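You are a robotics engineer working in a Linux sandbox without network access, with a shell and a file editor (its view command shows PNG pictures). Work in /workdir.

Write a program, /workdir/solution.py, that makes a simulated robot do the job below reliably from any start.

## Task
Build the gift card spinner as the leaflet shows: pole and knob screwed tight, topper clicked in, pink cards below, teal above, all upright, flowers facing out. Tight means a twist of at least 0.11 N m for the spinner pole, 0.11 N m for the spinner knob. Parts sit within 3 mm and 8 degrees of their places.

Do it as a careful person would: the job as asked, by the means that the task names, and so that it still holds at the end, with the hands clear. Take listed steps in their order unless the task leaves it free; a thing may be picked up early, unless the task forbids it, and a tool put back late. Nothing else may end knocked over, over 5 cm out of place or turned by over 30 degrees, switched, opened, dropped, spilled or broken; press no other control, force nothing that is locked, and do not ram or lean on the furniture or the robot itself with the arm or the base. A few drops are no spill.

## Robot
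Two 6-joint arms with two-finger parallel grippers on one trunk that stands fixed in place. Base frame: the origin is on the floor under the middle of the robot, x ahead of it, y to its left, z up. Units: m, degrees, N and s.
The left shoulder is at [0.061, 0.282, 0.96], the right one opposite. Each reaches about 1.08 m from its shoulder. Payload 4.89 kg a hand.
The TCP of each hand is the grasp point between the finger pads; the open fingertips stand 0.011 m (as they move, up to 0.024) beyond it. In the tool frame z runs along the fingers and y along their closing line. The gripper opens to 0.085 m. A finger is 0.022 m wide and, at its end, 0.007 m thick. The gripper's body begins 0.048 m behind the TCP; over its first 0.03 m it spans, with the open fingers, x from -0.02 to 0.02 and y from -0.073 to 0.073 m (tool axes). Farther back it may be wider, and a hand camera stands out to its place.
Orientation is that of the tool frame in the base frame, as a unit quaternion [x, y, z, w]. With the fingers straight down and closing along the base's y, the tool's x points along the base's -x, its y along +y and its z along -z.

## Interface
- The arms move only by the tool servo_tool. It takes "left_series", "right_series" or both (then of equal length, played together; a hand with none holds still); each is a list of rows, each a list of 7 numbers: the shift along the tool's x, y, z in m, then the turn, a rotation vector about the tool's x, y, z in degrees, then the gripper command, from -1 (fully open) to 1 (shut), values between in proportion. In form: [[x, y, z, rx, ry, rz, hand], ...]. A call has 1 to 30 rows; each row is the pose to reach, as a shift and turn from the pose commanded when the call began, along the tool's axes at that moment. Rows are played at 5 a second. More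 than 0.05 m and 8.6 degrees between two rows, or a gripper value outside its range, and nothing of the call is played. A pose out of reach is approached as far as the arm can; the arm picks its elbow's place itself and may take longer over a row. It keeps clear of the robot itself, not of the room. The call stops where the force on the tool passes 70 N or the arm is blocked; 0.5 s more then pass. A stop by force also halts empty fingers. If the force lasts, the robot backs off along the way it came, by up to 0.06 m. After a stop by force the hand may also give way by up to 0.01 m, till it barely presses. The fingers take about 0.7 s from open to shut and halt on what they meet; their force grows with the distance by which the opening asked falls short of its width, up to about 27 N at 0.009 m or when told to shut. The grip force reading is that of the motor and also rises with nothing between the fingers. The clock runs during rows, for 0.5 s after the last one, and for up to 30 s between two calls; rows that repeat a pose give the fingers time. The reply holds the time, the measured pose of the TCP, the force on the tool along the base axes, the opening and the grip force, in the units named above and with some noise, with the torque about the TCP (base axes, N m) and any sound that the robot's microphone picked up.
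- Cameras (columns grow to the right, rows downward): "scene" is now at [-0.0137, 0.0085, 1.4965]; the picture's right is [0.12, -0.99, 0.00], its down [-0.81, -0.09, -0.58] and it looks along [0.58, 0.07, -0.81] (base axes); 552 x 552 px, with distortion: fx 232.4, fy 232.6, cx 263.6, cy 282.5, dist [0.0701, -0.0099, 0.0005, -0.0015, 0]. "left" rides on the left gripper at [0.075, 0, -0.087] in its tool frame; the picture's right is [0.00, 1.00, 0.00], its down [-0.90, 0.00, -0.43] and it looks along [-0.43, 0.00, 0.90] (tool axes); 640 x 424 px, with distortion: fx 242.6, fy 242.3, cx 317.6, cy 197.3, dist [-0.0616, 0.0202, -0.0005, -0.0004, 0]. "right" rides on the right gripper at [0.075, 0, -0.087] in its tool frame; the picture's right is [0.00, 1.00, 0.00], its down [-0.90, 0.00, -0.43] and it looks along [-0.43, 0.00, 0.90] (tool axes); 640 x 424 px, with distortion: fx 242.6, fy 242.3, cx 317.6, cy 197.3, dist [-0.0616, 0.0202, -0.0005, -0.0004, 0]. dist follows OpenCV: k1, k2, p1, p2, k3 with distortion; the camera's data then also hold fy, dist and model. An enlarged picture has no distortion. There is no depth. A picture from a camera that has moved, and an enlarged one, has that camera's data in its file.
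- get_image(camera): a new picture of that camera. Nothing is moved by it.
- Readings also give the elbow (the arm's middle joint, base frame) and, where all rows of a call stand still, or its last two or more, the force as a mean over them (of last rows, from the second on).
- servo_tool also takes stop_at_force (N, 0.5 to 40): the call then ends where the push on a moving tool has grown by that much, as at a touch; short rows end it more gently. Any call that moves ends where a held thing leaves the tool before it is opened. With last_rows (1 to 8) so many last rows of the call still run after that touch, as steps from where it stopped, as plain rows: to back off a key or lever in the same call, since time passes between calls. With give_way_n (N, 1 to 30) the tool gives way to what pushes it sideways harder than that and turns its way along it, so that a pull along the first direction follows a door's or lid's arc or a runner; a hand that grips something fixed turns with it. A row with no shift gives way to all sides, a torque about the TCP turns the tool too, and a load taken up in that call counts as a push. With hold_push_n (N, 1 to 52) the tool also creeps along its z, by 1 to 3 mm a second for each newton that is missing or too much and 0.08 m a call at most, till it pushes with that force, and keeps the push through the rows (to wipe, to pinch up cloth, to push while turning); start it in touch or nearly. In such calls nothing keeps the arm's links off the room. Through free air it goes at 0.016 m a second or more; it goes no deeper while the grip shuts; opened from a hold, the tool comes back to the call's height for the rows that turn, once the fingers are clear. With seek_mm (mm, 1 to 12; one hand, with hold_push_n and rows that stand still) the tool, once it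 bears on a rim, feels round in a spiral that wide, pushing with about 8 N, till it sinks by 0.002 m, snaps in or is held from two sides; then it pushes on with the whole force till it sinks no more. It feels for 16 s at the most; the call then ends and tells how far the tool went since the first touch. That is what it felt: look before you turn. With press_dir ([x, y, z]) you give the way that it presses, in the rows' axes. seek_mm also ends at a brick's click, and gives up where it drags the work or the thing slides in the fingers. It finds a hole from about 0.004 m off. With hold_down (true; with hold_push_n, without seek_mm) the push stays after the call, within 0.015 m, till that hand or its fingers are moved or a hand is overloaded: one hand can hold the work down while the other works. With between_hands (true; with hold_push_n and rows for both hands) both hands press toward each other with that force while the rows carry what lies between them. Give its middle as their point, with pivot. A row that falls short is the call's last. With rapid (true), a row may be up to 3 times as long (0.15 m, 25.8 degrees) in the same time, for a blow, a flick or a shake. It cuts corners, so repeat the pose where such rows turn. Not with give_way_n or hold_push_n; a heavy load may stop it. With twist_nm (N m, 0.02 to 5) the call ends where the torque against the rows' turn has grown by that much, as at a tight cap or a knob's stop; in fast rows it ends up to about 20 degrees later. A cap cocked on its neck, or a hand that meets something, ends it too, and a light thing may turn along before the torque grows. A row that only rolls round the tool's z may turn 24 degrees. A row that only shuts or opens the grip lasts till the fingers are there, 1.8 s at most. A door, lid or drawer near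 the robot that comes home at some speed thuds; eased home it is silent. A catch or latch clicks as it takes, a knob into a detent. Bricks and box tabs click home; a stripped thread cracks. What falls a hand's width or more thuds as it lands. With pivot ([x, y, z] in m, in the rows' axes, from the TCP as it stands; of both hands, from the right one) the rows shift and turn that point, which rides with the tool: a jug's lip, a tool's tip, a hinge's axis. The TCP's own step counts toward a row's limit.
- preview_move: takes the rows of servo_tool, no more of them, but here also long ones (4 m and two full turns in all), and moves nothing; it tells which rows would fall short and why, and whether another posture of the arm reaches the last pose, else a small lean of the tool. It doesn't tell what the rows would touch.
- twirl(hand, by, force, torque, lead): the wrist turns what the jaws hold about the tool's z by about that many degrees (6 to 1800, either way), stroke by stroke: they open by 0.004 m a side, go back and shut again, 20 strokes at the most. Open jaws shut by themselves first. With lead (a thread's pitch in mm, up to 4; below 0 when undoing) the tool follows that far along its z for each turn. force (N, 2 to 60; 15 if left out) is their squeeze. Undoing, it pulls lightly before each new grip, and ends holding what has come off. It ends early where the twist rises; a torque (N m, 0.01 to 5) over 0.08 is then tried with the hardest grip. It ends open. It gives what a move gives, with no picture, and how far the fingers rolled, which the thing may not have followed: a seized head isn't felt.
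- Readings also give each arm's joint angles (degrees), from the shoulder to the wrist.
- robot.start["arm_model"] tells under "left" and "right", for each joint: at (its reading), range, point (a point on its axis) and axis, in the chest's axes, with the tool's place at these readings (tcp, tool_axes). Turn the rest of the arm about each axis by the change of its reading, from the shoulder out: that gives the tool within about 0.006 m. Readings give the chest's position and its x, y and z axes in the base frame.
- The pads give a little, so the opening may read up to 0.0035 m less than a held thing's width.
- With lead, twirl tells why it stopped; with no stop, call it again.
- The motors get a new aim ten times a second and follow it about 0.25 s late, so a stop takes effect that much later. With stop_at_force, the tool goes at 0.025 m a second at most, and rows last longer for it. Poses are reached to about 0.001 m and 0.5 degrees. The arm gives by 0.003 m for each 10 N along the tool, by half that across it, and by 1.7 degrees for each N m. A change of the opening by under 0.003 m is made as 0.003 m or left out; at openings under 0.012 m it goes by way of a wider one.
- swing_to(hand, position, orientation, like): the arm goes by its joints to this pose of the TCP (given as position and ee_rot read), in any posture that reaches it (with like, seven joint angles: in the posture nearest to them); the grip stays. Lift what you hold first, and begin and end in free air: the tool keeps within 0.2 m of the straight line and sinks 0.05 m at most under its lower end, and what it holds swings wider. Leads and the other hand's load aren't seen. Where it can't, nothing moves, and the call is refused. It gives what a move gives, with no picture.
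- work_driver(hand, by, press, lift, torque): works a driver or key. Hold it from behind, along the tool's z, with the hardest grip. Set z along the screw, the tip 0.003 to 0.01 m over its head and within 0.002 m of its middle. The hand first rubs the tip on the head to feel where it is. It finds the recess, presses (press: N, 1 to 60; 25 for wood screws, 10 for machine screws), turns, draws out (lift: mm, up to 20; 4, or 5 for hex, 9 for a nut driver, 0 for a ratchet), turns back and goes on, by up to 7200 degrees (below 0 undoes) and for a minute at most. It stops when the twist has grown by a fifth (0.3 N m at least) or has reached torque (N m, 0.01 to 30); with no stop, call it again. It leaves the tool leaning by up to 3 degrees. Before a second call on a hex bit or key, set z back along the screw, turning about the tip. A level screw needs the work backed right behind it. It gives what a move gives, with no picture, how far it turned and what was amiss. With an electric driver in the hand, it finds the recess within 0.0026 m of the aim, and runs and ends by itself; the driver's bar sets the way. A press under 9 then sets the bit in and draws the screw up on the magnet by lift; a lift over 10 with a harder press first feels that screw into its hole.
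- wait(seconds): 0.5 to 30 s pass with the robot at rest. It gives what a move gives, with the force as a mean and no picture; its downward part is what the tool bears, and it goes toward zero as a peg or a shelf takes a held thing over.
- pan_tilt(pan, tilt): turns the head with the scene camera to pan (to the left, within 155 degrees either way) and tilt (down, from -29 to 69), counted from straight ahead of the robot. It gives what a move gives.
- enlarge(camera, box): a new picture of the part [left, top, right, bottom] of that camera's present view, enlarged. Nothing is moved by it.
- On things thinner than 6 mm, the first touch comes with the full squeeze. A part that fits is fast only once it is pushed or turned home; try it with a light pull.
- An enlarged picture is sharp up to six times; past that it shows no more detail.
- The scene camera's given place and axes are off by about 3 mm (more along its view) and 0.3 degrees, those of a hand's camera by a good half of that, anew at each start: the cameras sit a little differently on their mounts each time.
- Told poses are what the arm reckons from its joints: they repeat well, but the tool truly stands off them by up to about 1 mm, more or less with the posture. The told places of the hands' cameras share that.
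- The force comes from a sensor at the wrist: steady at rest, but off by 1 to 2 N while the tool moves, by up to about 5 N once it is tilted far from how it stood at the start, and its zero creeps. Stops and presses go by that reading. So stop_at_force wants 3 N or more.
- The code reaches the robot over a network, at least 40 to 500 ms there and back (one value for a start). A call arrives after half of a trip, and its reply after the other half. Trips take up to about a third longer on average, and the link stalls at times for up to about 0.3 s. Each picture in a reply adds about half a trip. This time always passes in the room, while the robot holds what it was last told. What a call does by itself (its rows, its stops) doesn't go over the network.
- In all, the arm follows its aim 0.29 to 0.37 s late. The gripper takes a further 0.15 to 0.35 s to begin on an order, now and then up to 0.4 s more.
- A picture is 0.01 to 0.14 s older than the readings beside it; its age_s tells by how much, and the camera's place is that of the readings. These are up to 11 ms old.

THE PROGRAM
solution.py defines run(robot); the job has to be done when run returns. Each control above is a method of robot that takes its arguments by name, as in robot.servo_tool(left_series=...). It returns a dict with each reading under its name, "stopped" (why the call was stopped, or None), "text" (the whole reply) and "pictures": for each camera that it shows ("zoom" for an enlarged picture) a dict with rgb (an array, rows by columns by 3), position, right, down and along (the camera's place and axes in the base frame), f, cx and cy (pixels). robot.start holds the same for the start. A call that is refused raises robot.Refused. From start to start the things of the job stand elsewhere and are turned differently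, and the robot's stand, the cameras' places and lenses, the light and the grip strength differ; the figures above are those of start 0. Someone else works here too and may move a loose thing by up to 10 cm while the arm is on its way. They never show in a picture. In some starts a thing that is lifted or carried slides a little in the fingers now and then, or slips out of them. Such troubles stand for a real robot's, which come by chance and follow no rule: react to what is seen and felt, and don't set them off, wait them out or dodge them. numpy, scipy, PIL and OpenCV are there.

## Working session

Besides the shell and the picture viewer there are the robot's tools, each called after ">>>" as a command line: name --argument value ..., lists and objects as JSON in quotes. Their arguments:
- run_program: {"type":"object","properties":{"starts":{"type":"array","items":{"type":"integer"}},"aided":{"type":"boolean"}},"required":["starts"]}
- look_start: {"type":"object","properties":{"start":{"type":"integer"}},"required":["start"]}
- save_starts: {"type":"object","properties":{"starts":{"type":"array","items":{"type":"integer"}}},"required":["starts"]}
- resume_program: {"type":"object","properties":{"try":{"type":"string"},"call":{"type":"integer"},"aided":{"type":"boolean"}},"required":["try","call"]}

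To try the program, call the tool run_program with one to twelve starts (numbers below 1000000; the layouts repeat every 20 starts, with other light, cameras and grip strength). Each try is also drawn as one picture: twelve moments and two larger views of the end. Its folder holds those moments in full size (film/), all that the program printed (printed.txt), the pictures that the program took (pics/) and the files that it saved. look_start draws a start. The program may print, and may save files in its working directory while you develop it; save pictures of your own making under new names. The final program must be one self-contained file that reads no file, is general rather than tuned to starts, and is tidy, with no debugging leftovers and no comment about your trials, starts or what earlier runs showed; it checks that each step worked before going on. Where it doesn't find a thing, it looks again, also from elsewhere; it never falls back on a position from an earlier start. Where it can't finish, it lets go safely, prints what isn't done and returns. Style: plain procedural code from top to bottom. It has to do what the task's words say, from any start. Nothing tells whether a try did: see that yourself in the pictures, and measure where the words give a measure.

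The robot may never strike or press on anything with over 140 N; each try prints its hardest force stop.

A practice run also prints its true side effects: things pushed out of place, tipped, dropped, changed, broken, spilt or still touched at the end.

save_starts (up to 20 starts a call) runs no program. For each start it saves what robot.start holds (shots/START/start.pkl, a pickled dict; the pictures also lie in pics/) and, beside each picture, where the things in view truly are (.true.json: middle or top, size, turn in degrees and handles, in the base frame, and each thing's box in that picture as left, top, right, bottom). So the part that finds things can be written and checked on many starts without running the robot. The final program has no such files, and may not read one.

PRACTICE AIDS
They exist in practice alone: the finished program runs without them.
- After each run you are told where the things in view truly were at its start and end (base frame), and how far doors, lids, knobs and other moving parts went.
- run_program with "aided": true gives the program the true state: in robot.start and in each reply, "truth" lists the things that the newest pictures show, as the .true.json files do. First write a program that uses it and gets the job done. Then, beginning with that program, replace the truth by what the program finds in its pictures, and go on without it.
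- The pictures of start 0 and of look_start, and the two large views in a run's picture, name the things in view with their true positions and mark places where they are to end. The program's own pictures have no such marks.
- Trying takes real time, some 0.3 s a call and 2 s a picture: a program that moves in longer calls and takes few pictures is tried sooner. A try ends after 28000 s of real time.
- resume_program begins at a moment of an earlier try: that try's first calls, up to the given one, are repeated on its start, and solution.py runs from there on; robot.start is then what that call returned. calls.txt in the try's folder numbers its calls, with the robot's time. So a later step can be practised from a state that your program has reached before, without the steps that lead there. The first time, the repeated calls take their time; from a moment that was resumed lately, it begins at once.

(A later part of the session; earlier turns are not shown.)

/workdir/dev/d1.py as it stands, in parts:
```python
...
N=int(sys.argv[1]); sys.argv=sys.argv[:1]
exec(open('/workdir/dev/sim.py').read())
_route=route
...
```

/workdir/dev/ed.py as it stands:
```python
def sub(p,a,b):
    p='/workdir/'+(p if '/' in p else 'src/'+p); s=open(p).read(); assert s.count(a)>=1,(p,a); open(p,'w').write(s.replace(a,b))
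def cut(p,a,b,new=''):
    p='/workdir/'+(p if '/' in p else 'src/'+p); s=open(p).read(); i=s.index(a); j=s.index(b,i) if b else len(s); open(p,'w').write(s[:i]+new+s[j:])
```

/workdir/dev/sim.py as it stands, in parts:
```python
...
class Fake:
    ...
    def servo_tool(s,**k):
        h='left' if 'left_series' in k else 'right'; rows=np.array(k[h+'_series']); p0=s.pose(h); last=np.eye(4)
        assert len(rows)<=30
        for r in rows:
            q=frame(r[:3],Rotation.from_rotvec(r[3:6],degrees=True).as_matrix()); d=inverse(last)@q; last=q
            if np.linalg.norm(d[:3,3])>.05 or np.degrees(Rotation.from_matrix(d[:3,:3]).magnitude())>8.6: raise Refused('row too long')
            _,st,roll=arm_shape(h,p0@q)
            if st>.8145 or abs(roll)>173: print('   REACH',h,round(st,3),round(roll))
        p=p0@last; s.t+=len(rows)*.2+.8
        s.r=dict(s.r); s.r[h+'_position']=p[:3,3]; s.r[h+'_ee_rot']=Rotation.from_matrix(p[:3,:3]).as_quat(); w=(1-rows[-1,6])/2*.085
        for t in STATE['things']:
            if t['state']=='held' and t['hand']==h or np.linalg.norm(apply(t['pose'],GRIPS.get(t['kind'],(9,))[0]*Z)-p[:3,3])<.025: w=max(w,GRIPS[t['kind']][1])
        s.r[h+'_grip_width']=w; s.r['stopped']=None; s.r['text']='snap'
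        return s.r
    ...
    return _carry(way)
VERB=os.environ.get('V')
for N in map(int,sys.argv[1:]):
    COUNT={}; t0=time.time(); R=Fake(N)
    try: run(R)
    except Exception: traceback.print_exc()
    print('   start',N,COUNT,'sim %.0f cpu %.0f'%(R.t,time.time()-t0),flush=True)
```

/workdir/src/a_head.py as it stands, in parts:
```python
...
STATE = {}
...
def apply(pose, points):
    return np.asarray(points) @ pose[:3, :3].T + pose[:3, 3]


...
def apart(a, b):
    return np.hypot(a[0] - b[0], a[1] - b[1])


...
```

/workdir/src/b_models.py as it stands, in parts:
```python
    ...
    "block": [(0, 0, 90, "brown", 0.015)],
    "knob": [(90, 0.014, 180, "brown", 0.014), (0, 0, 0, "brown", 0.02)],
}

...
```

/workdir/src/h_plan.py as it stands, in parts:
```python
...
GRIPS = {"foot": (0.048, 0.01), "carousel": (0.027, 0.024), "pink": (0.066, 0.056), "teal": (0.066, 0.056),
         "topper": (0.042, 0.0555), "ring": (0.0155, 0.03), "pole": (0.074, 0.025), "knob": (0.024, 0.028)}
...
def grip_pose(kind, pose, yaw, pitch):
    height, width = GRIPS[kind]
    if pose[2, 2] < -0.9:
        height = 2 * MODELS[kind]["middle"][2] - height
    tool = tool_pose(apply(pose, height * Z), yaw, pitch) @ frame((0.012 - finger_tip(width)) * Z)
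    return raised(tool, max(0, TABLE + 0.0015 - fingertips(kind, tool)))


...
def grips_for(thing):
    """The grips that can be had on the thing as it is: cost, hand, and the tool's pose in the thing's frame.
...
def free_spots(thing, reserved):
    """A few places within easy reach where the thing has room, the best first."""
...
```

```bash
cd /workdir && export OMP_NUM_THREADS=1 OPENBLAS_NUM_THREADS=1 && python3 - <<'E'
exec(open('dev/ed.py').read())
sub('dev/sim.py',"np.linalg.norm(apply(t['pose'],GRIPS.get(t['kind'],(9,))[0]*Z)-p[:3,3])<.025:","t['kind'] in GRIPS and np.linalg.norm(grip_pose(t['kind'],t['pose'],0,0)[:3,3]-p[:3,3])<.025:")
E
(M=1 V=1 timeout 560 python3 dev/sim.py 0 1 > o1.txt 2>&1 &) ; timeout 560 python3 dev/sim.py 0 3 5 7 10 15 17 19 > o2.txt 2>&1; cat o2.txt; cut -c1-130 o1.txt; cat dev/log.py
```

```text
The spinner is built.
   start 0 {'foot': 1, 'ring': 1, 'caro': 2, 'pole': 1, 'pink': 4, 'knob': 2, 'teal': 4, 'topp': 2} sim 847 cpu 13
The spinner is built.
   start 3 {'caro': 3, 'foot': 1, 'ring': 2, 'pole': 1, 'pink': 4, 'knob': 2, 'teal': 4, 'topp': 1} sim 891 cpu 12
The spinner is built.
   start 5 {'ring': 1, 'caro': 2, 'pole': 1, 'pink': 4, 'knob': 3, 'teal': 4, 'topp': 2} sim 869 cpu 29
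The spinner is built.
   start 7 {'ring': 2, 'caro': 2, 'pole': 1, 'pink': 4, 'knob': 2, 'teal': 4, 'topp': 1} sim 847 cpu 11
The spinner is built.
   start 10 {'caro': 3, 'foot': 1, 'ring': 2, 'pole': 2, 'pink': 4, 'knob': 2, 'teal': 4, 'topp': 2} sim 982 cpu 25
The spinner is built.
   start 15 {'knob': 3, 'foot': 1, 'ring': 1, 'caro': 2, 'pole': 1, 'pink': 4, 'teal': 4, 'topp': 1} sim 883 cpu 12
The spinner is built.
   start 17 {'foot': 1, 'ring': 1, 'caro': 2, 'pole': 1, 'pink': 4, 'knob': 2, 'teal': 4, 'topp': 1} sim 835 cpu 10
The spinner is built.
   start 19 {'foot': 1, 'ring': 1, 'caro': 2, 'pole': 1, 'pink': 4, 'knob': 2, 'teal': 4, 'topp': 2} sim 884 cpu 13
Traceback (most recent call last):
  File "/workdir/dev/sim.py", line 66, in <module>
    try: run(R)
         ~~~^^^
  File "/workdir/src/j_job.py", line 115, in run
    build()
    ~~~~~^^
  File "/workdir/src/j_job.py", line 102, in build
    if not attempt(next_step):
           ~~~~~~~^^^^^^^^^^^
  File "/workdir/src/j_job.py", line 82, in attempt
    step(*arguments)
    ~~~~^^^^^^^^^^^^
  File "/workdir/src/j_job.py", line 92, in next_step
    add_part(next_part())
    ~~~~~~~~^^^^^^^^^^^^^
  File "/workdir/src/j_job.py", line 52, in add_part
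    there = [goal for goal in sum(places, []) if stands_at(things[0], goal)]
                                                           ~~~~~~^^^
IndexError: list index out of range
   foot left [0.88 0.08] p10 -> [0.71 0.04] p10 cost 2.0
   ring left [0.83 0.21] p0 -> [0.84 0.16] p0 cost 25.7
   ring left [0.84 0.16] p30 -> [0.84 0.15] p-60 cost 13.2
   ring left [0.84 0.15] p0 -> spinner p0 cost 4.6
   carousel left [0.73 0.27] p0 -> spinner p0 cost 2.1
   pole left [0.84 0.38] p-50 -> [0.78 0.29] p40 cost 7.6
   pole left [0.78 0.29] p0 -> spinner p0 cost 1.5
   pink right [ 0.7  -0.34] p10 -> spinner p10 cost 2.1
   pink left [0.7  0.42] p10 -> spinner p10 cost 4.1
   pink right [ 0.83 -0.29] p10 -> spinner p10 cost 4.0
   pink left [0.74 0.42] p30 -> [0.85 0.22] p-60 cost 89.4
   pink right [0.85 0.22] p-40 -> spinner p50 cost 7.7
   carousel right [ 0.73 -0.12] p0 -> spinner p0 cost 2.3
Setback: no hand can take the knob anywhere
   start 0 {'foot': 1, 'ring': 3, 'caro': 2, 'pole': 2, 'pink': 5} sim 603 cpu 29


# ================= dev logging
import json as _json, time as _time, traceback as _tb, pickle as _pickle
np.set_printoptions(precision=4, suppress=True, linewidth=200)
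_LOG = {'n': 0, 'v': 0, 't0': _time.time(), 'truth': {}}
_NAMES = {'spinner foot':'foot','bearing ring':'ring','card carousel':'carousel','spinner pole':'pole','spinner knob':'knob','price topper':'topper','gift card pack':'card','sign block':'block'}
def log(*a):
    with open('log.txt', 'a') as f:
        print('[%d %.0fs]' % (_LOG['n'], STATE['reading'].get('time_s', 0) if STATE else 0), *a, file=f)
def brief(p): 
    y, pi = tool_angles(p); return '(%.4f %.4f %.4f y%.1f p%.1f)' % (*p[:3, 3], y, pi)
def tb(p): return '(%.4f %.4f %.4f x%.1f t%.1f/%.0f)' % (*p[:3, 3], heading(p[:3, 0]), np.degrees(np.arccos(np.clip(p[2, 2], -1, 1))), heading(p[:3, 2]))
def mm(v): return '[' + ' '.join('%.1f' % (1000 * x) for x in v) + ']'
_call = call
def call(control, **kw):
    _LOG['n'] += 1
    r = _call(control, **kw)
    _LOG['last'] = r
    extra = [l for l in r['text'].split('\n') if not l.startswith(('left_', 'right_', 'chest', 'head', 'time_s')) and 'joints allow' not in l and l.strip()]
    extra = [e.replace('the force on the tool changed by as much as was asked', 'TOUCH').split('; the commanded pose')[0] for e in extra]
    if control != 'enlarge' and (r['stopped'] or extra): log('   reply', control, [e[:230] for e in extra] or r['stopped'], {k: v for k, v in r.items() if 'sound' in k} or '')
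    return r
_look = look
def look(hand, points=None):
    v = _look(hand, points); r = _LOG['last']
    d = {k: np.array(x).tolist() for k, x in r['pictures']['zoom'].items() if k not in ('rgb', 'model')}
    d['read'] = {k: x for k, x in STATE['reading'].items() if k.startswith(('left_', 'right_', 'time'))}
    d.update(truth=r.get('truth'), side=hand, mount=STATE[hand]['mount'].tolist(), table=np.array(STATE[hand]['table colour']).tolist(), call=_LOG['n'])
    _LOG['v'] += 1; v['n'] = _LOG['n']; v['truth'] = r.get('truth') or []
    _json.dump(d, open('v%03d.json' % _LOG['n'], 'w'))
    return v
def _things(): return [dict(kind=t['kind'], pose=t['pose'].tolist(), state=t['state']) for t in STATE['things']]
_fit = fit
def fit(shape, pose, views, freedoms, others=(), **kw):
    q, m = _fit(shape, pose, views, freedoms, others, **kw)
    _LOG['fit'] = (pose, q, m)
    return q, m
_measure = measure
def measure(things, views, freedoms, least=SEEN):
    before = _things()
    m = _measure(things, views, freedoms, least); p, q, _ = _LOG['fit']
    if not views: return m
    t = things[0]; d = inverse(p) @ q; move = (q - p)[:3, 3]
    if t['state'] == 'held': move = tool_of(t['hand'])[:3, :3].T @ move
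    tr = [x for x in views[0]['truth'] if _NAMES.get(x['name']) == ('card' if t['kind'] in CARDS else t['kind'])]
    mid = middle_of(t['kind'], q); tr = min(tr, key=lambda x: np.linalg.norm(x['centre'] - mid)) if tr else None
    log('  fit', t['state'], t['kind'] + '+%d' % (len(things) - 1) * (len(things) > 1), 'v%d' % views[0]['n'], tb(q), 'd', mm(move), '%.1fdeg' % np.degrees(Rotation.from_matrix(d[:3, :3]).magnitude()), 'mark %.2f' % m + '!' * (m <= least),
        'true%s t%d' % (mm(tr['centre'] - mid), tr['tilt']) if tr else '')
    with open('fits.jsonl', 'a') as f: print(_json.dumps(dict(views=[v['n'] for v in views], which=[i for i, x in enumerate(STATE['things']) if among(x, things)], first=[x is t for x in STATE['things']].index(True), before=before, slots=np.array(STATE['slots']).tolist(), motion=(q @ inverse(p)).tolist(), mark=m, freedoms=np.array(freedoms).tolist())), file=f)
    return m
_search = search
def search(kind, views, *a, **kw):
    f = _search(kind, views, *a, **kw)
    tr = {tuple(x['centre']) for v in views for x in v['truth'] if _NAMES.get(x['name']) == ('card' if kind in CARDS else kind)}
    err = lambda x: '%.0f' % (1000 * min(np.linalg.norm(c - middle_of(kind, x['pose'])) for c in tr)) if tr else ''
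    log('  search', kind, [v.get('n') for v in views], [(np.round(middle_of(kind, x['pose']), 3).tolist(), round(float(x['mark']), 2), err(x)) for x in f[:COUNTS[kind] + 1]])
    return f
_calibrate = calibrate
def calibrate(hand):
    _calibrate(hand); log('  mount', hand, mm(STATE[hand]['mount'][:3, 3]), '%.2f' % _LOG['fit'][2])
_play = play
def play(hand, poses, **options):
    s = _play(hand, poses, **options)
    if options: log('  play', {k: v for k, v in options.items() if k != 'press_dir'}, 'off', mm((tool_of(hand) - poses[-1])[:3, 3]), 'F', STATE['reading'][hand + '_contact_force'], 'M', STATE['reading'][hand + '_moment'])
    return s
_follow = follow
def follow(hand, poses):
    try: _follow(hand, poses)
    except Trouble:
        log('  FOLLOW', len(poses), brief(poses[0]), brief(poses[-1]), 'at', brief(tool_of(hand)), _LOG['last']['text'].replace('\n', ' | ')); raise
_set_opening = set_opening
def set_opening(hand, opening):
    _set_opening(hand, opening)
    if opening < width_of(hand) - .003: log('  grip %.4f' % width_of(hand), STATE['reading'][hand + '_gripper_force'], 'F', STATE['reading'][hand + '_contact_force'])
_carry = carry
def carry(way):
    t = way['thing']
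    log('CARRY', t['kind'], t['state'], way['hand'], brief(t['pose'] @ way['grip']), '->', 'SPINNER' if way['host'] else 'table', brief(way['tool']), 'cost %.1f' % way['cost'])
    return _carry(way)
_prw = right_way_round
def right_way_round(thing, view):
    kind, pose = thing['kind'], thing['pose']
    extra = np.round(seam_strengths(pose, view), 3) if kind == 'knob' else np.round([print_share(pose, view, h) for h in (.028, .046)], 2) if kind in CARDS else ''
    r = _prw(thing, view)
    if r is not pose or len(extra): log('  way round', r is not pose, extra, thing.get('checked', ''))
    return r
_take_stock = take_stock
def take_stock():
    _pickle.dump({k: ({a: b for a, b in v.items() if a != 'pictures'} if k == 'reading' else v) for k, v in STATE.items() if k not in ('robot', 'variants')}, open('s%03d.pkl' % _LOG['n'], 'wb'))
    _take_stock()
_attempt = attempt
def attempt(step, *a):
    def logged():
        try: step(*a)
        except (Trouble, STATE['robot'].Refused) as e:
            log('TROUBLE', step.__name__, e); _LOG['troubles'] = _LOG.get('troubles', 0) + 1
            if _LOG['troubles'] > MOST_TROUBLES: raise RuntimeError('dev: too many troubles')
            raise
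    return _attempt(logged)
_find_in_place = find_in_place
def find_in_place(kind, views):
    f = _find_in_place(kind, views); log('  in place', kind, [(tb(x['pose']), round(x['mark'], 2)) for x in f]); return f
MOST_TROUBLES = 7
_run = run
def run(robot):
    try: _run(robot)
    except Exception:
        log(_tb.format_exc()); print('EXC', _tb.format_exc().strip().split('\n')[-1])
    log('END built', len(things_that_are('built')), 'real %.0f' % (_time.time() - _LOG['t0']))
```

```bash
cd /workdir && export OMP_NUM_THREADS=1 OPENBLAS_NUM_THREADS=1 && sleep 20; cut -c1-130 o1.txt | tail -32; python3 - <<'E'
s=open('dev/sim.py').read()
s=s.replace("VERB=os.environ.get('V')","""VERB=os.environ.get('V')
_refute=refute
def refute(t):
    print('   REFUTE',t['kind'],t['pose'][:3,3].round(3),t['pose'][:3,2].round(2),len(grips_for(t)),[(o['kind'],o['pose'][:2,3].round(2).tolist()) for o in STATE['things'] if apart(o['pose'][:3,3],t['pose'][:3,3])<.13], free_spots(t,[]))
    pickle.dump({k:v for k,v in STATE.items() if k not in('robot','variants')},open('/tmp/ref.pkl','wb')); _refute(t)""")
open('dev/sim.py','w').write(s)
E
M=1 timeout 300 python3 dev/sim.py 0 2>&1 | grep REFUTE | cut -c1-900
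```

```text
   pink right [0.85 0.22] p-40 -> spinner p50 cost 7.7
   carousel right [ 0.73 -0.12] p0 -> spinner p0 cost 2.3
Setback: no hand can take the knob anywhere
   start 0 {'foot': 1, 'ring': 3, 'caro': 2, 'pole': 2, 'pink': 5} sim 603 cpu 29
   carousel left [0.65 0.08] p0 -> [0.59 0.16] p0 cost 1.4
   foot left [0.83 0.11] p0 -> [0.71 0.04] p0 cost 1.7
   ring left [0.8  0.32] p0 -> [0.84 0.16] p0 cost 23.7
   ring left [0.84 0.16] p30 -> [0.78 0.2 ] p-60 cost 11.7
   ring left [0.78 0.2 ] p0 -> spinner p0 cost 4.4
   carousel left [0.59 0.16] p0 -> spinner p0 cost 2.1
   pole right [ 0.87 -0.12] p0 -> [0.63 0.11] p0 cost 22.8
   pole left [0.63 0.11] p40 -> [0.59 0.16] p-50 cost 7.3
   pole left [0.59 0.16] p0 -> spinner p0 cost 1.4
   pink left [0.71 0.5 ] p10 -> spinner p10 cost 3.1
   pink right [ 0.81 -0.22] p10 -> spinner p10 cost 4.0
   pink right [ 0.85 -0.19] p10 -> spinner p10 cost 2.9
   pink left [0.62 0.47] p30 -> [0.59 0.14] p-60 cost 88.5
   pink right [0.59 0.14] p40 -> spinner p-50 cost 6.4
   carousel left [0.68 0.32] p0 -> spinner p0 cost 2.1
   knob left [0.59 0.27] p30 -> [0.61 0.28] p-60 cost 36.6
   knob left [0.61 0.28] p40 -> [0.61 0.29] p-50 cost 8.1
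   knob left [0.61 0.29] p0 -> spinner p0 cost 2.2
   teal right [ 0.73 -0.27] p0 -> spinner p0 cost 2.3
   teal right [ 0.77 -0.24] p0 -> spinner p0 cost 2.4
   teal right [ 0.66 -0.13] p-60 -> [0.57 0.15] p30 cost 91.7
   teal left [0.57 0.15] p-60 -> spinner p30 cost 8.0
   teal right [ 0.75 -0.16] p0 -> [0.63 0.17] p0 cost 23.0
   teal left [0.63 0.17] p40 -> [0.62 0.47] p-50 cost 8.6
   teal left [0.62 0.47] p0 -> spinner p0 cost 2.5
   topper right [ 0.57 -0.06] p-40 -> spinner p56 cost 11.1
The spinner is built.
   start 1 {'caro': 3, 'foot': 1, 'ring': 3, 'pole': 3, 'pink': 5, 'knob': 3, 'teal': 7, 'topp': 1} sim 1216 cpu 101
   REFUTE knob [ 0.765 -0.219  0.776] [-0. -0. -1.] 32 [('knob', [0.77, -0.22]), ('teal', [0.7, -0.23]), ('teal', [0.74, -0.32]), ('teal', [0.79, -0.3])] [array([ 0.738, -0.129]), array([ 0.774, -0.183]), array([ 0.675, -0.12 ]), array([0.774, 0.222]), array([ 0.801, -0.129]), array([0.747, 0.276]), array([0.81 , 0.285]), array([0.819, 0.177])]
```

```bash
cd /workdir && python3 - <<'E'
exec(open('dev/ed.py').read())
sub('src/b_models.py','''(0, 0, 0, "brown", 0.02)],
}''','''(0, 0, 0, "brown", 0.02), (180, 0.036, 0, "brown", 0.02)],
}''')
E
cp -r src src_ctx6; ./build.sh dev
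```

```text
1687 solution.py
```

>>> run_program --starts '[10,4,34,35,36,37,38,39]' --aided true

```text
start 10: the program ran to its end; ended at 1233 s after 443 calls; force stops 0; side effects: none; picture: runs/016_start10/film.png
truly, at the start (base frame, m): spinner foot middle [0.892, 0.086, 0.777], turned 86.0 degrees; bearing ring middle [0.997, 0.324, 0.746], turned -159.0 degrees; card carousel middle [0.718, 0.089, 0.757], turned 75.0 degrees; gift card pack middle [0.74, 0.303, 0.786], turned -101.0 degrees; gift card pack middle [0.831, 0.286, 0.786], turned -101.0 degrees; gift card pack middle [0.713, -0.391, 0.786], turned -112.0 degrees; gift card pack middle [0.755, -0.409, 0.786], turned -112.0 degrees; card carousel middle [0.768, -0.102, 0.757], turned 54.0 degrees; gift card pack middle [0.786, 0.295, 0.786], turned -101.0 degrees; gift card pack middle [0.876, 0.278, 0.786], turned -101.0 degrees; gift card pack middle [0.67, -0.374, 0.786], turned -112.0 degrees; gift card pack middle [0.798, -0.426, 0.786], turned -112.0 degrees; spinner pole middle [0.896, -0.088, 0.803], turned -111.0 degrees; spinner knob middle [0.671, 0.239, 0.754], turned -49.0 degrees; price topper middle [0.949, -0.169, 0.746], turned -159.0 degrees; slotted card holder middle [0.808, 0.291, 0.752], turned -101.0 degrees
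truly, at the end (base frame, m): spinner foot middle [0.709, 0.044, 0.777], turned 83.0 degrees; bearing ring middle [0.709, 0.044, 0.762], turned -161.0 degrees; card carousel middle [0.709, 0.045, 0.785], turned 118.0 degrees; gift card pack middle [0.754, 0.069, 0.81], turned 118.0 degrees; gift card pack middle [0.684, 0.09, 0.81], turned -151.0 degrees; gift card pack middle [0.663, 0.02, 0.81], turned -62.0 degrees; gift card pack middle [0.734, -0.002, 0.81], turned 29.0 degrees; card carousel middle [0.709, 0.044, 0.9], turned 28.0 degrees; gift card pack middle [0.755, 0.07, 0.925], turned 118.0 degrees; gift card pack middle [0.685, 0.09, 0.925], turned -152.0 degrees; gift card pack middle [0.663, 0.021, 0.925], turned -62.0 degrees; gift card pack middle [0.734, -0.002, 0.925], turned 28.0 degrees; spinner pole middle [0.709, 0.044, 0.866], turned -113.0 degrees; spinner knob middle [0.709, 0.044, 0.936], turned -153.0 degrees; price topper middle [0.709, 0.044, 0.968], turned 116.0 degrees
The spinner is built.

start 4: the program ran to its end; ended at 1333 s after 469 calls; force stops 0; side effects: none; picture: runs/016_start4/film.png
truly, at the start (base frame, m): spinner foot middle [0.785, -0.083, 0.777], turned -90.0 degrees; bearing ring middle [0.902, -0.05, 0.746], turned 156.0 degrees; card carousel middle [0.705, 0.096, 0.757], turned 3.0 degrees; gift card pack middle [0.699, 0.229, 0.786], turned -72.0 degrees; gift card pack middle [0.786, 0.258, 0.786], turned -72.0 degrees; gift card pack middle [0.849, -0.443, 0.786], turned -87.0 degrees; gift card pack middle [0.895, -0.44, 0.786], turned -87.0 degrees; card carousel middle [0.686, -0.261, 0.757], turned 107.0 degrees; gift card pack middle [0.743, 0.244, 0.786], turned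 -72.0 degrees; gift card pack middle [0.83, 0.273, 0.786], turned -72.0 degrees; gift card pack middle [0.803, -0.445, 0.786], turned -87.0 degrees; gift card pack middle [0.941, -0.437, 0.786], turned -87.0 degrees; spinner pole middle [0.84, -0.202, 0.803], turned -89.0 degrees; spinner knob middle [0.94, 0.231, 0.754], turned 2.0 degrees; price topper middle [0.919, -0.124, 0.746], turned -87.0 degrees; slotted card holder middle [0.872, -0.441, 0.752], turned -87.0 degrees
truly, at the end (base frame, m): spinner foot middle [0.702, -0.057, 0.777], turned -97.0 degrees; card carousel middle [0.702, -0.057, 0.9], turned -68.0 degrees; gift card pack middle [0.748, -0.035, 0.81], turned 115.0 degrees; gift card pack middle [0.679, -0.01, 0.81], turned -155.0 degrees; gift card pack middle [0.655, -0.078, 0.81], turned -65.0 degrees; gift card pack middle [0.724, -0.103, 0.81], turned 25.0 degrees; card carousel middle [0.701, -0.057, 0.785], turned 115.0 degrees; gift card pack middle [0.75, -0.038, 0.925], turned 112.0 degrees; gift card pack middle [0.682, -0.009, 0.925], turned -158.0 degrees; gift card pack middle [0.721, -0.105, 0.925], turned 22.0 degrees; gift card pack middle [0.653, -0.076, 0.925], turned -68.0 degrees; spinner pole middle [0.702, -0.057, 0.866], turned -64.0 degrees; spinner knob middle [0.702, -0.057, 0.936], turned -77.0 degrees; price topper middle [0.702, -0.057, 0.968], turned -158.0 degrees
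Setback: the right hand was stopped: stopped in row 5 (right hand): the held thing left the tool; the commanded pose is now the measured one
The spinner is built.

start 34: the program ran to its end; ended at 1232 s after 397 calls; force stops 0; side effects: none; picture: runs/016_start34/film.png
truly, at the start (base frame, m): spinner foot middle [0.69, -0.03, 0.777], turned -90.0 degrees; bearing ring middle [0.865, 0.051, 0.746], turned 156.0 degrees; card carousel middle [0.54, -0.008, 0.757], turned -1.0 degrees; gift card pack middle [0.536, 0.301, 0.786], turned -66.0 degrees; gift card pack middle [0.621, 0.338, 0.786], turned -66.0 degrees; gift card pack middle [0.586, -0.376, 0.786], turned -52.0 degrees; gift card pack middle [0.622, -0.347, 0.786], turned -52.0 degrees; card carousel middle [0.601, -0.196, 0.757], turned 174.0 degrees; gift card pack middle [0.578, 0.32, 0.786], turned -66.0 degrees; gift card pack middle [0.663, 0.357, 0.786], turned -66.0 degrees; gift card pack middle [0.55, -0.404, 0.786], turned -52.0 degrees; gift card pack middle [0.658, -0.319, 0.786], turned -52.0 degrees; spinner pole middle [0.764, -0.188, 0.803], turned -72.0 degrees; spinner knob middle [0.742, 0.136, 0.754], turned 176.0 degrees; price topper middle [0.826, -0.102, 0.746], turned 36.0 degrees; slotted card holder middle [0.6, 0.329, 0.752], turned -66.0 degrees
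truly, at the end (base frame, m): spinner foot middle [0.69, -0.03, 0.777], turned -90.0 degrees; bearing ring middle [0.69, -0.031, 0.762], turned 156.0 degrees; card carousel middle [0.69, -0.03, 0.9], turned 24.0 degrees; gift card pack middle [0.736, -0.006, 0.81], turned 117.0 degrees; gift card pack middle [0.667, 0.016, 0.81], turned -153.0 degrees; gift card pack middle [0.645, -0.054, 0.81], turned -63.0 degrees; gift card pack middle [0.714, -0.076, 0.81], turned 27.0 degrees; card carousel middle [0.69, -0.03, 0.785], turned -153.0 degrees; gift card pack middle [0.737, -0.008, 0.925], turned 114.0 degrees; gift card pack middle [0.669, 0.017, 0.925], turned -156.0 degrees; gift card pack middle [0.71, -0.078, 0.925], turned 23.0 degrees; gift card pack middle [0.642, -0.051, 0.925], turned -66.0 degrees; spinner pole middle [0.69, -0.03, 0.866], turned -41.0 degrees; spinner knob middle [0.69, -0.03, 0.936], turned 139.0 degrees; price topper middle [0.69, -0.03, 0.968], turned 114.0 degrees; slotted card holder middle [0.604, -0.362, 0.752], turned -52.0 degrees
The spinner is built.

start 35: the program ran to its end; ended at 1087 s after 394 calls; force stops 0; side effects: none; picture: runs/016_start35/film.png
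truly, at the start (base frame, m): spinner foot middle [0.758, -0.071, 0.777], turned 86.0 degrees; bearing ring middle [0.553, -0.034, 0.746], turned -138.0 degrees; card carousel middle [0.674, 0.117, 0.757], turned -90.0 degrees; gift card pack middle [0.656, 0.243, 0.786], turned -72.0 degrees; gift card pack middle [0.743, 0.272, 0.786], turned -72.0 degrees; gift card pack middle [0.699, -0.445, 0.786], turned -93.0 degrees; gift card pack middle [0.744, -0.447, 0.786], turned -93.0 degrees; card carousel middle [0.575, -0.195, 0.757], turned -57.0 degrees; gift card pack middle [0.699, 0.257, 0.786], turned -72.0 degrees; gift card pack middle [0.787, 0.286, 0.786], turned -72.0 degrees; gift card pack middle [0.653, -0.442, 0.786], turned -93.0 degrees; gift card pack middle [0.79, -0.449, 0.786], turned -93.0 degrees; spinner pole middle [0.797, -0.237, 0.803], turned -83.0 degrees; spinner knob middle [0.635, -0.026, 0.754], turned 139.0 degrees; price topper middle [0.646, -0.324, 0.746], turned -87.0 degrees; slotted card holder middle [0.721, 0.265, 0.752], turned -72.0 degrees
truly, at the end (base frame, m): spinner foot middle [0.718, -0.03, 0.777], turned 85.0 degrees; bearing ring middle [0.718, -0.03, 0.762], turned -137.0 degrees; card carousel middle [0.719, -0.029, 0.9], turned -59.0 degrees; gift card pack middle [0.763, -0.003, 0.81], turned 120.0 degrees; gift card pack middle [0.693, 0.016, 0.81], turned -150.0 degrees; gift card pack middle [0.673, -0.054, 0.81], turned -61.0 degrees; gift card pack middle [0.743, -0.075, 0.81], turned 29.0 degrees; card carousel middle [0.718, -0.029, 0.785], turned -60.0 degrees; gift card pack middle [0.762, -0.002, 0.925], turned 121.0 degrees; gift card pack middle [0.692, 0.015, 0.925], turned -149.0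 degrees; gift card pack middle [0.674, -0.055, 0.925], turned -59.0 degrees; gift card pack middle [0.746, -0.073, 0.925], turned 31.0 degrees; spinner pole middle [0.718, -0.03, 0.866], turned -53.0 degrees; spinner knob middle [0.718, -0.03, 0.936], turned -138.0 degrees; price topper middle [0.718, -0.03, 0.968], turned 34.0 degrees
The spinner is built.

start 36: the program ran to its end; ended at 1303 s after 429 calls; force stops 0; side effects: none; picture: runs/016_start36/film.png
truly, at the start (base frame, m): spinner foot middle [0.77, 0.001, 0.777], turned -18.0 degrees; bearing ring middle [0.611, -0.076, 0.746], turned 7.0 degrees; card carousel middle [0.566, 0.065, 0.757], turned 24.0 degrees; gift card pack middle [0.547, 0.338, 0.786], turned -103.0 degrees; gift card pack middle [0.636, 0.318, 0.786], turned -103.0 degrees; gift card pack middle [0.674, -0.362, 0.786], turned -93.0 degrees; gift card pack middle [0.719, -0.364, 0.786], turned -93.0 degrees; card carousel middle [0.569, -0.196, 0.757], turned -51.0 degrees; gift card pack middle [0.592, 0.328, 0.786], turned -103.0 degrees; gift card pack middle [0.681, 0.308, 0.786], turned -103.0 degrees; gift card pack middle [0.628, -0.359, 0.786], turned -93.0 degrees; gift card pack middle [0.765, -0.367, 0.786], turned -93.0 degrees; spinner pole middle [0.697, -0.183, 0.803], turned -115.0 degrees; spinner knob middle [0.902, 0.161, 0.754], turned 96.0 degrees; price topper middle [0.546, -0.445, 0.746], turned -159.0 degrees; slotted card holder middle [0.614, 0.323, 0.752], turned -103.0 degrees
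truly, at the end (base frame, m): spinner foot middle [0.729, 0.015, 0.777], turned -29.0 degrees; bearing ring middle [0.729, 0.016, 0.762], turned -35.0 degrees; card carousel middle [0.729, 0.016, 0.785], turned 21.0 degrees; gift card pack middle [0.778, 0.035, 0.81], turned 110.0 degrees; gift card pack middle [0.71, 0.064, 0.81], turned -159.0 degrees; gift card pack middle [0.748, -0.032, 0.81], turned 21.0 degrees; gift card pack middle [0.68, -0.002, 0.81], turned -69.0 degrees; card carousel middle [0.73, 0.016, 0.9], turned -74.0 degrees; gift card pack middle [0.78, 0.031, 0.925], turned 106.0 degrees; gift card pack middle [0.716, 0.066, 0.925], turned -164.0 degrees; gift card pack middle [0.679, 0.002, 0.925], turned -75.0 degrees; gift card pack middle [0.744, -0.034, 0.925], turned 15.0 degrees; spinner pole middle [0.729, 0.015, 0.866], turned -97.0 degrees; spinner knob middle [0.729, 0.015, 0.936], turned -156.0 degrees; price topper middle [0.729, 0.015, 0.968], turned 105.0 degrees; slotted card holder middle [0.614, 0.323, 0.752], turned -103.0 degrees
Setback: the foot is not where it was
The spinner is built.

start 37: the program ran to its end; ended at 1165 s after 419 calls; force stops 0; side effects: none; picture: runs/016_start37/film.png
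truly, at the start (base frame, m): spinner foot middle [0.767, 0.015, 0.777], turned -15.0 degrees; bearing ring middle [0.746, -0.153, 0.746], turned -138.0 degrees; card carousel middle [0.571, 0.178, 0.757], turned 4.0 degrees; gift card pack middle [0.687, 0.334, 0.786], turned -85.0 degrees; gift card pack middle [0.778, 0.342, 0.786], turned -85.0 degrees; gift card pack middle [0.603, -0.359, 0.786], turned -89.0 degrees; gift card pack middle [0.649, -0.358, 0.786], turned -89.0 degrees; card carousel middle [0.591, -0.105, 0.757], turned -176.0 degrees; gift card pack middle [0.733, 0.338, 0.786], turned -85.0 degrees; gift card pack middle [0.824, 0.346, 0.786], turned -85.0 degrees; gift card pack middle [0.557, -0.36, 0.786], turned -89.0 degrees; gift card pack middle [0.695, -0.358, 0.786], turned -89.0 degrees; spinner pole middle [0.65, -0.239, 0.803], turned -53.0 degrees; spinner knob middle [0.59, 0.348, 0.754], turned 68.0 degrees; price topper middle [0.565, -0.455, 0.746], turned -90.0 degrees; slotted card holder middle [0.756, 0.34, 0.752], turned -85.0 degrees
truly, at the end (base frame, m): spinner foot middle [0.737, -0.003, 0.777], turned -15.0 degrees; bearing ring middle [0.737, -0.003, 0.762], turned -108.0 degrees; card carousel middle [0.738, -0.003, 0.9], turned -62.0 degrees; gift card pack middle [0.783, 0.023, 0.81], turned 119.0 degrees; gift card pack middle [0.712, 0.042, 0.81], turned -150.0 degrees; gift card pack middle [0.692, -0.028, 0.81], turned -61.0 degrees; gift card pack middle [0.762, -0.048, 0.81], turned 28.0 degrees; card carousel middle [0.737, -0.003, 0.785], turned -150.0 degrees; gift card pack middle [0.783, 0.023, 0.925], turned 118.0 degrees; gift card pack middle [0.714, 0.043, 0.925], turned -152.0 degrees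; gift card pack middle [0.763, -0.048, 0.925], turned 28.0 degrees; gift card pack middle [0.692, -0.028, 0.925], turned -62.0 degrees; spinner pole middle [0.737, -0.003, 0.867], turned -19.0 degrees; spinner knob middle [0.737, -0.003, 0.936], turned -106.0 degrees; price topper middle [0.737, -0.003, 0.968], turned -154.0 degrees; slotted card holder middle [0.626, -0.359, 0.752], turned -89.0 degrees
Setback: the left hand was stopped: stopped in row 20 (left hand): the held thing left the tool; the commanded pose is now the measured one
The spinner is built.

start 38: the program ran to its end; ended at 1310 s after 426 calls; force stops 0; side effects: none; picture: runs/016_start38/film.png
truly, at the start (base frame, m): spinner foot middle [0.834, 0.08, 0.777], turned -8.0 degrees; bearing ring middle [0.907, -0.079, 0.746], turned 81.0 degrees; card carousel middle [0.656, 0.005, 0.757], turned 99.0 degrees; gift card pack middle [0.558, 0.354, 0.786], turned -89.0 degrees; gift card pack middle [0.65, 0.356, 0.786], turned -89.0 degrees; gift card pack middle [0.771, -0.314, 0.786], turned -105.0 degrees; gift card pack middle [0.815, -0.326, 0.786], turned -105.0 degrees; card carousel middle [0.684, -0.16, 0.757], turned 177.0 degrees; gift card pack middle [0.604, 0.355, 0.786], turned -89.0 degrees; gift card pack middle [0.696, 0.356, 0.786], turned -89.0 degrees; gift card pack middle [0.726, -0.303, 0.786], turned -105.0 degrees; gift card pack middle [0.86, -0.338, 0.786], turned -105.0 degrees; spinner pole middle [0.8, -0.111, 0.803], turned -67.0 degrees; spinner knob middle [0.906, 0.251, 0.754], turned 144.0 degrees; price topper middle [0.602, -0.308, 0.746], turned 164.0 degrees; slotted card holder middle [0.627, 0.355, 0.752], turned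 -89.0 degrees
truly, at the end (base frame, m): spinner foot middle [0.612, 0.15, 0.777], turned -16.0 degrees; bearing ring middle [0.612, 0.15, 0.762], turned 134.0 degrees; card carousel middle [0.612, 0.15, 0.9], turned 106.0 degrees; gift card pack middle [0.66, 0.169, 0.81], turned 111.0 degrees; gift card pack middle [0.593, 0.198, 0.81], turned -159.0 degrees; gift card pack middle [0.564, 0.132, 0.81], turned -69.0 degrees; gift card pack middle [0.631, 0.102, 0.81], turned 21.0 degrees; card carousel middle [0.612, 0.15, 0.785], turned -159.0 degrees; gift card pack middle [0.661, 0.165, 0.925], turned 106.0 degrees; gift card pack middle [0.597, 0.2, 0.925], turned -164.0 degrees; gift card pack middle [0.561, 0.136, 0.925], turned -74.0 degrees; gift card pack middle [0.627, 0.1, 0.925], turned 16.0 degrees; spinner pole middle [0.612, 0.15, 0.866], turned -44.0 degrees; spinner knob middle [0.612, 0.15, 0.936], turned -148.0 degrees; price topper middle [0.612, 0.15, 0.968], turned 106.0 degrees; slotted card holder middle [0.627, 0.355, 0.752], turned -89.0 degrees
Setback: the carousel is not where it was
The spinner is built.

start 39: the program ran to its end; ended at 1238 s after 455 calls; force stops 0; side effects: none; picture: runs/016_start39/film.png
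truly, at the start (base frame, m): spinner foot middle [0.74, 0.07, 0.777], turned -90.0 degrees; bearing ring middle [0.79, 0.264, 0.746], turned 151.0 degrees; card carousel middle [0.636, 0.27, 0.757], turned 100.0 degrees; gift card pack middle [0.601, 0.404, 0.786], turned -73.0 degrees; gift card pack middle [0.688, 0.431, 0.786], turned -73.0 degrees; gift card pack middle [0.636, -0.269, 0.786], turned -97.0 degrees; gift card pack middle [0.682, -0.274, 0.786], turned -97.0 degrees; card carousel middle [0.63, -0.107, 0.757], turned 156.0 degrees; gift card pack middle [0.645, 0.418, 0.786], turned -73.0 degrees; gift card pack middle [0.732, 0.445, 0.786], turned -73.0 degrees; gift card pack middle [0.59, -0.264, 0.786], turned -97.0 degrees; gift card pack middle [0.727, -0.28, 0.786], turned -97.0 degrees; spinner pole middle [0.85, 0.022, 0.803], turned -105.0 degrees; spinner knob middle [0.875, 0.176, 0.754], turned 1.0 degrees; price topper middle [0.606, 0.03, 0.746], turned 101.0 degrees; slotted card holder middle [0.667, 0.424, 0.752], turned -73.0 degrees
truly, at the end (base frame, m): spinner foot middle [0.712, 0.041, 0.777], turned -107.0 degrees; bearing ring middle [0.712, 0.041, 0.762], turned 107.0 degrees; card carousel middle [0.712, 0.041, 0.785], turned 10.0 degrees; gift card pack middle [0.763, 0.05, 0.81], turned 100.0 degrees; gift card pack middle [0.662, 0.032, 0.81], turned -80.0 degrees; gift card pack middle [0.721, -0.009, 0.81], turned 10.0 degrees; gift card pack middle [0.704, 0.093, 0.81], turned -169.0 degrees; card carousel middle [0.712, 0.042, 0.9], turned 102.0 degrees; gift card pack middle [0.763, 0.053, 0.925], turned 101.0 degrees; gift card pack middle [0.702, 0.093, 0.925], turned -168.0 degrees; gift card pack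 middle [0.661, 0.032, 0.925], turned -79.0 degrees; gift card pack middle [0.722, -0.009, 0.925], turned 11.0 degrees; spinner pole middle [0.712, 0.041, 0.867], turned -116.0 degrees; spinner knob middle [0.712, 0.041, 0.936], turned 23.0 degrees; price topper middle [0.712, 0.041, 0.968], turned 101.0 degrees; slotted card holder middle [0.667, 0.424, 0.752], turned -73.0 degrees
Setback: the left hand was stopped: stopped in row 5 (left hand): the held thing left the tool; the commanded pose is now the measured one
The spinner is built.
```

```bash
cd /workdir
for d in runs/016_*; do echo == $d; grep -h -E "TROUBLE|END|seek_mm|twirl|snap|click|thud|crack" $d/log.txt | cut -c1-210; done
```

```text
== runs/016_start10
[162 422s]    reply twirl ['fingers rolled: 1060.0', 'strokes: 7'] 
[163 469s]    reply twirl ['fingers rolled: 385.0', 'strokes: 5', 'stopped: the twist at the wrist rose to the torque asked for'] 
[305 830s]    reply twirl ['fingers rolled: 1040.0', 'strokes: 7'] 
[306 895s]    reply twirl ['fingers rolled: 900.0', 'strokes: 6'] 
[307 941s]    reply twirl ['fingers rolled: 230.0', 'strokes: 5', 'stopped: the twist at the wrist rose to the torque asked for'] 
[436 1220s]    reply servo_tool ['heard: snap'] 
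[443 1233s] END built 15 real 1821
== runs/016_start34
[101 311s]    reply twirl ['fingers rolled: 1060.0', 'strokes: 7'] 
[102 358s]    reply twirl ['fingers rolled: 386.0', 'strokes: 5', 'stopped: the twist at the wrist rose to the torque asked for'] 
[261 815s]    reply twirl ['fingers rolled: 1060.0', 'strokes: 7'] 
[262 881s]    reply twirl ['fingers rolled: 900.0', 'strokes: 6'] 
[263 925s]    reply twirl ['fingers rolled: 201.0', 'strokes: 5', 'stopped: the twist at the wrist rose to the torque asked for'] 
[390 1217s]    reply servo_tool ['heard: snap'] 
[397 1232s] END built 15 real 1749
== runs/016_start35
[129 324s]    reply twirl ['fingers rolled: 1060.0', 'strokes: 7'] 
[130 380s]    reply twirl ['fingers rolled: 380.0', 'strokes: 6', 'stopped: the twist at the wrist rose to the torque asked for'] 
[272 734s]    reply twirl ['fingers rolled: 1060.0', 'strokes: 7'] 
[273 798s]    reply twirl ['fingers rolled: 900.0', 'strokes: 6'] 
[274 842s]    reply twirl ['fingers rolled: 200.0', 'strokes: 5', 'stopped: the twist at the wrist rose to the torque asked for'] 
[387 1074s]    reply servo_tool ['heard: snap'] 
[394 1087s] END built 15 real 1703
== runs/016_start36
[39 103s] TROUBLE next_step the foot is not where it was
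[152 438s]    reply twirl ['fingers rolled: 1060.0', 'strokes: 7'] 
[153 486s]    reply twirl ['fingers rolled: 387.0', 'strokes: 5', 'stopped: the twist at the wrist rose to the torque asked for'] 
[316 956s]    reply twirl ['fingers rolled: 1040.0', 'strokes: 7'] 
[317 1019s]    reply twirl ['fingers rolled: 900.0', 'strokes: 6'] 
[318 1057s]    reply twirl ['fingers rolled: 213.0', 'strokes: 4', 'stopped: the twist at the wrist rose to the torque asked for'] 
[422 1288s]    reply servo_tool ['heard: snap'] 
[429 1303s] END built 15 real 1829
== runs/016_start37
[114 314s]    reply twirl ['fingers rolled: 1060.0', 'strokes: 7'] 
[115 361s]    reply twirl ['fingers rolled: 381.0', 'strokes: 5', 'stopped: the twist at the wrist rose to the torque asked for'] 
[261 737s]    reply twirl ['fingers rolled: 1040.0', 'strokes: 7'] 
[262 800s]    reply twirl ['fingers rolled: 900.0', 'strokes: 6'] 
[263 837s]    reply twirl ['fingers rolled: 232.0', 'strokes: 4', 'stopped: the twist at the wrist rose to the torque asked for'] 
[276 864s]    reply servo_tool ['heard: thud', 'stopped in row 20 (left hand): the held thing left the tool'] 
[276 864s]   FOLLOW 36 (0.7323 0.3379 0.8688 y4.8 p-0.3) (0.7828 0.0208 0.9950 y-152.1 p-0.3) at (0.7550 0.1983 1.0097 y-64.3 p-0.3) time_s: 864.1 | left_position: [0.755, 0.1983, 1.0097] | left_ee_rot: [0.532,
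[276 864s] TROUBLE next_step the left hand was stopped: stopped in row 20 (left hand): the held thing left the tool; the commanded pose is now the measured one
[412 1152s]    reply servo_tool ['heard: snap'] 
[419 1165s] END built 15 real 1736
== runs/016_start38
[80 210s] TROUBLE next_step the carousel is not where it was
[150 436s]    reply twirl ['fingers rolled: 1050.0', 'strokes: 7'] 
[151 484s]    reply twirl ['fingers rolled: 382.0', 'strokes: 5', 'stopped: the twist at the wrist rose to the torque asked for'] 
[313 956s]    reply twirl ['fingers rolled: 1060.0', 'strokes: 7'] 
[314 1020s]    reply twirl ['fingers rolled: 900.0', 'strokes: 6'] 
[315 1056s]    reply twirl ['fingers rolled: 202.0', 'strokes: 4', 'stopped: the twist at the wrist rose to the torque asked for'] 
[419 1294s]    reply servo_tool ['heard: snap'] 
[426 1310s] END built 15 real 1869
== runs/016_start39
[93 204s] TROUBLE next_step the left hand was stopped: stopped in row 5 (left hand): the held thing left the tool; the commanded pose is now the measured one
[163 413s]    reply twirl ['fingers rolled: 1040.0', 'strokes: 7'] 
[164 468s]    reply twirl ['fingers rolled: 382.0', 'strokes: 6', 'stopped: the twist at the wrist rose to the torque asked for'] 
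[318 865s]    reply twirl ['fingers rolled: 1040.0', 'strokes: 7'] 
[319 928s]    reply twirl ['fingers rolled: 900.0', 'strokes: 6'] 
[320 964s]    reply twirl ['fingers rolled: 208.0', 'strokes: 4', 'stopped: the twist at the wrist rose to the torque asked for'] 
[448 1224s]    reply servo_tool ['heard: snap'] 
[455 1238s] END built 15 real 1858
== runs/016_start4
[128 345s]    reply twirl ['fingers rolled: 1060.0', 'strokes: 7'] 
[129 392s]    reply twirl ['fingers rolled: 387.0', 'strokes: 5', 'stopped: the twist at the wrist rose to the torque asked for'] 
[294 846s]    reply twirl ['fingers rolled: 1060.0', 'strokes: 7'] 
[295 912s]    reply twirl ['fingers rolled: 900.0', 'strokes: 6'] 
[296 949s]    reply twirl ['fingers rolled: 206.0', 'strokes: 4', 'stopped: the twist at the wrist rose to the torque asked for'] 
[394 1168s] TROUBLE next_step the right hand was stopped: stopped in row 5 (right hand): the held thing left the tool; the commanded pose is now the measured one
[462 1318s]    reply servo_tool ['heard: snap'] 
[469 1332s] END built 15 real 1908
```

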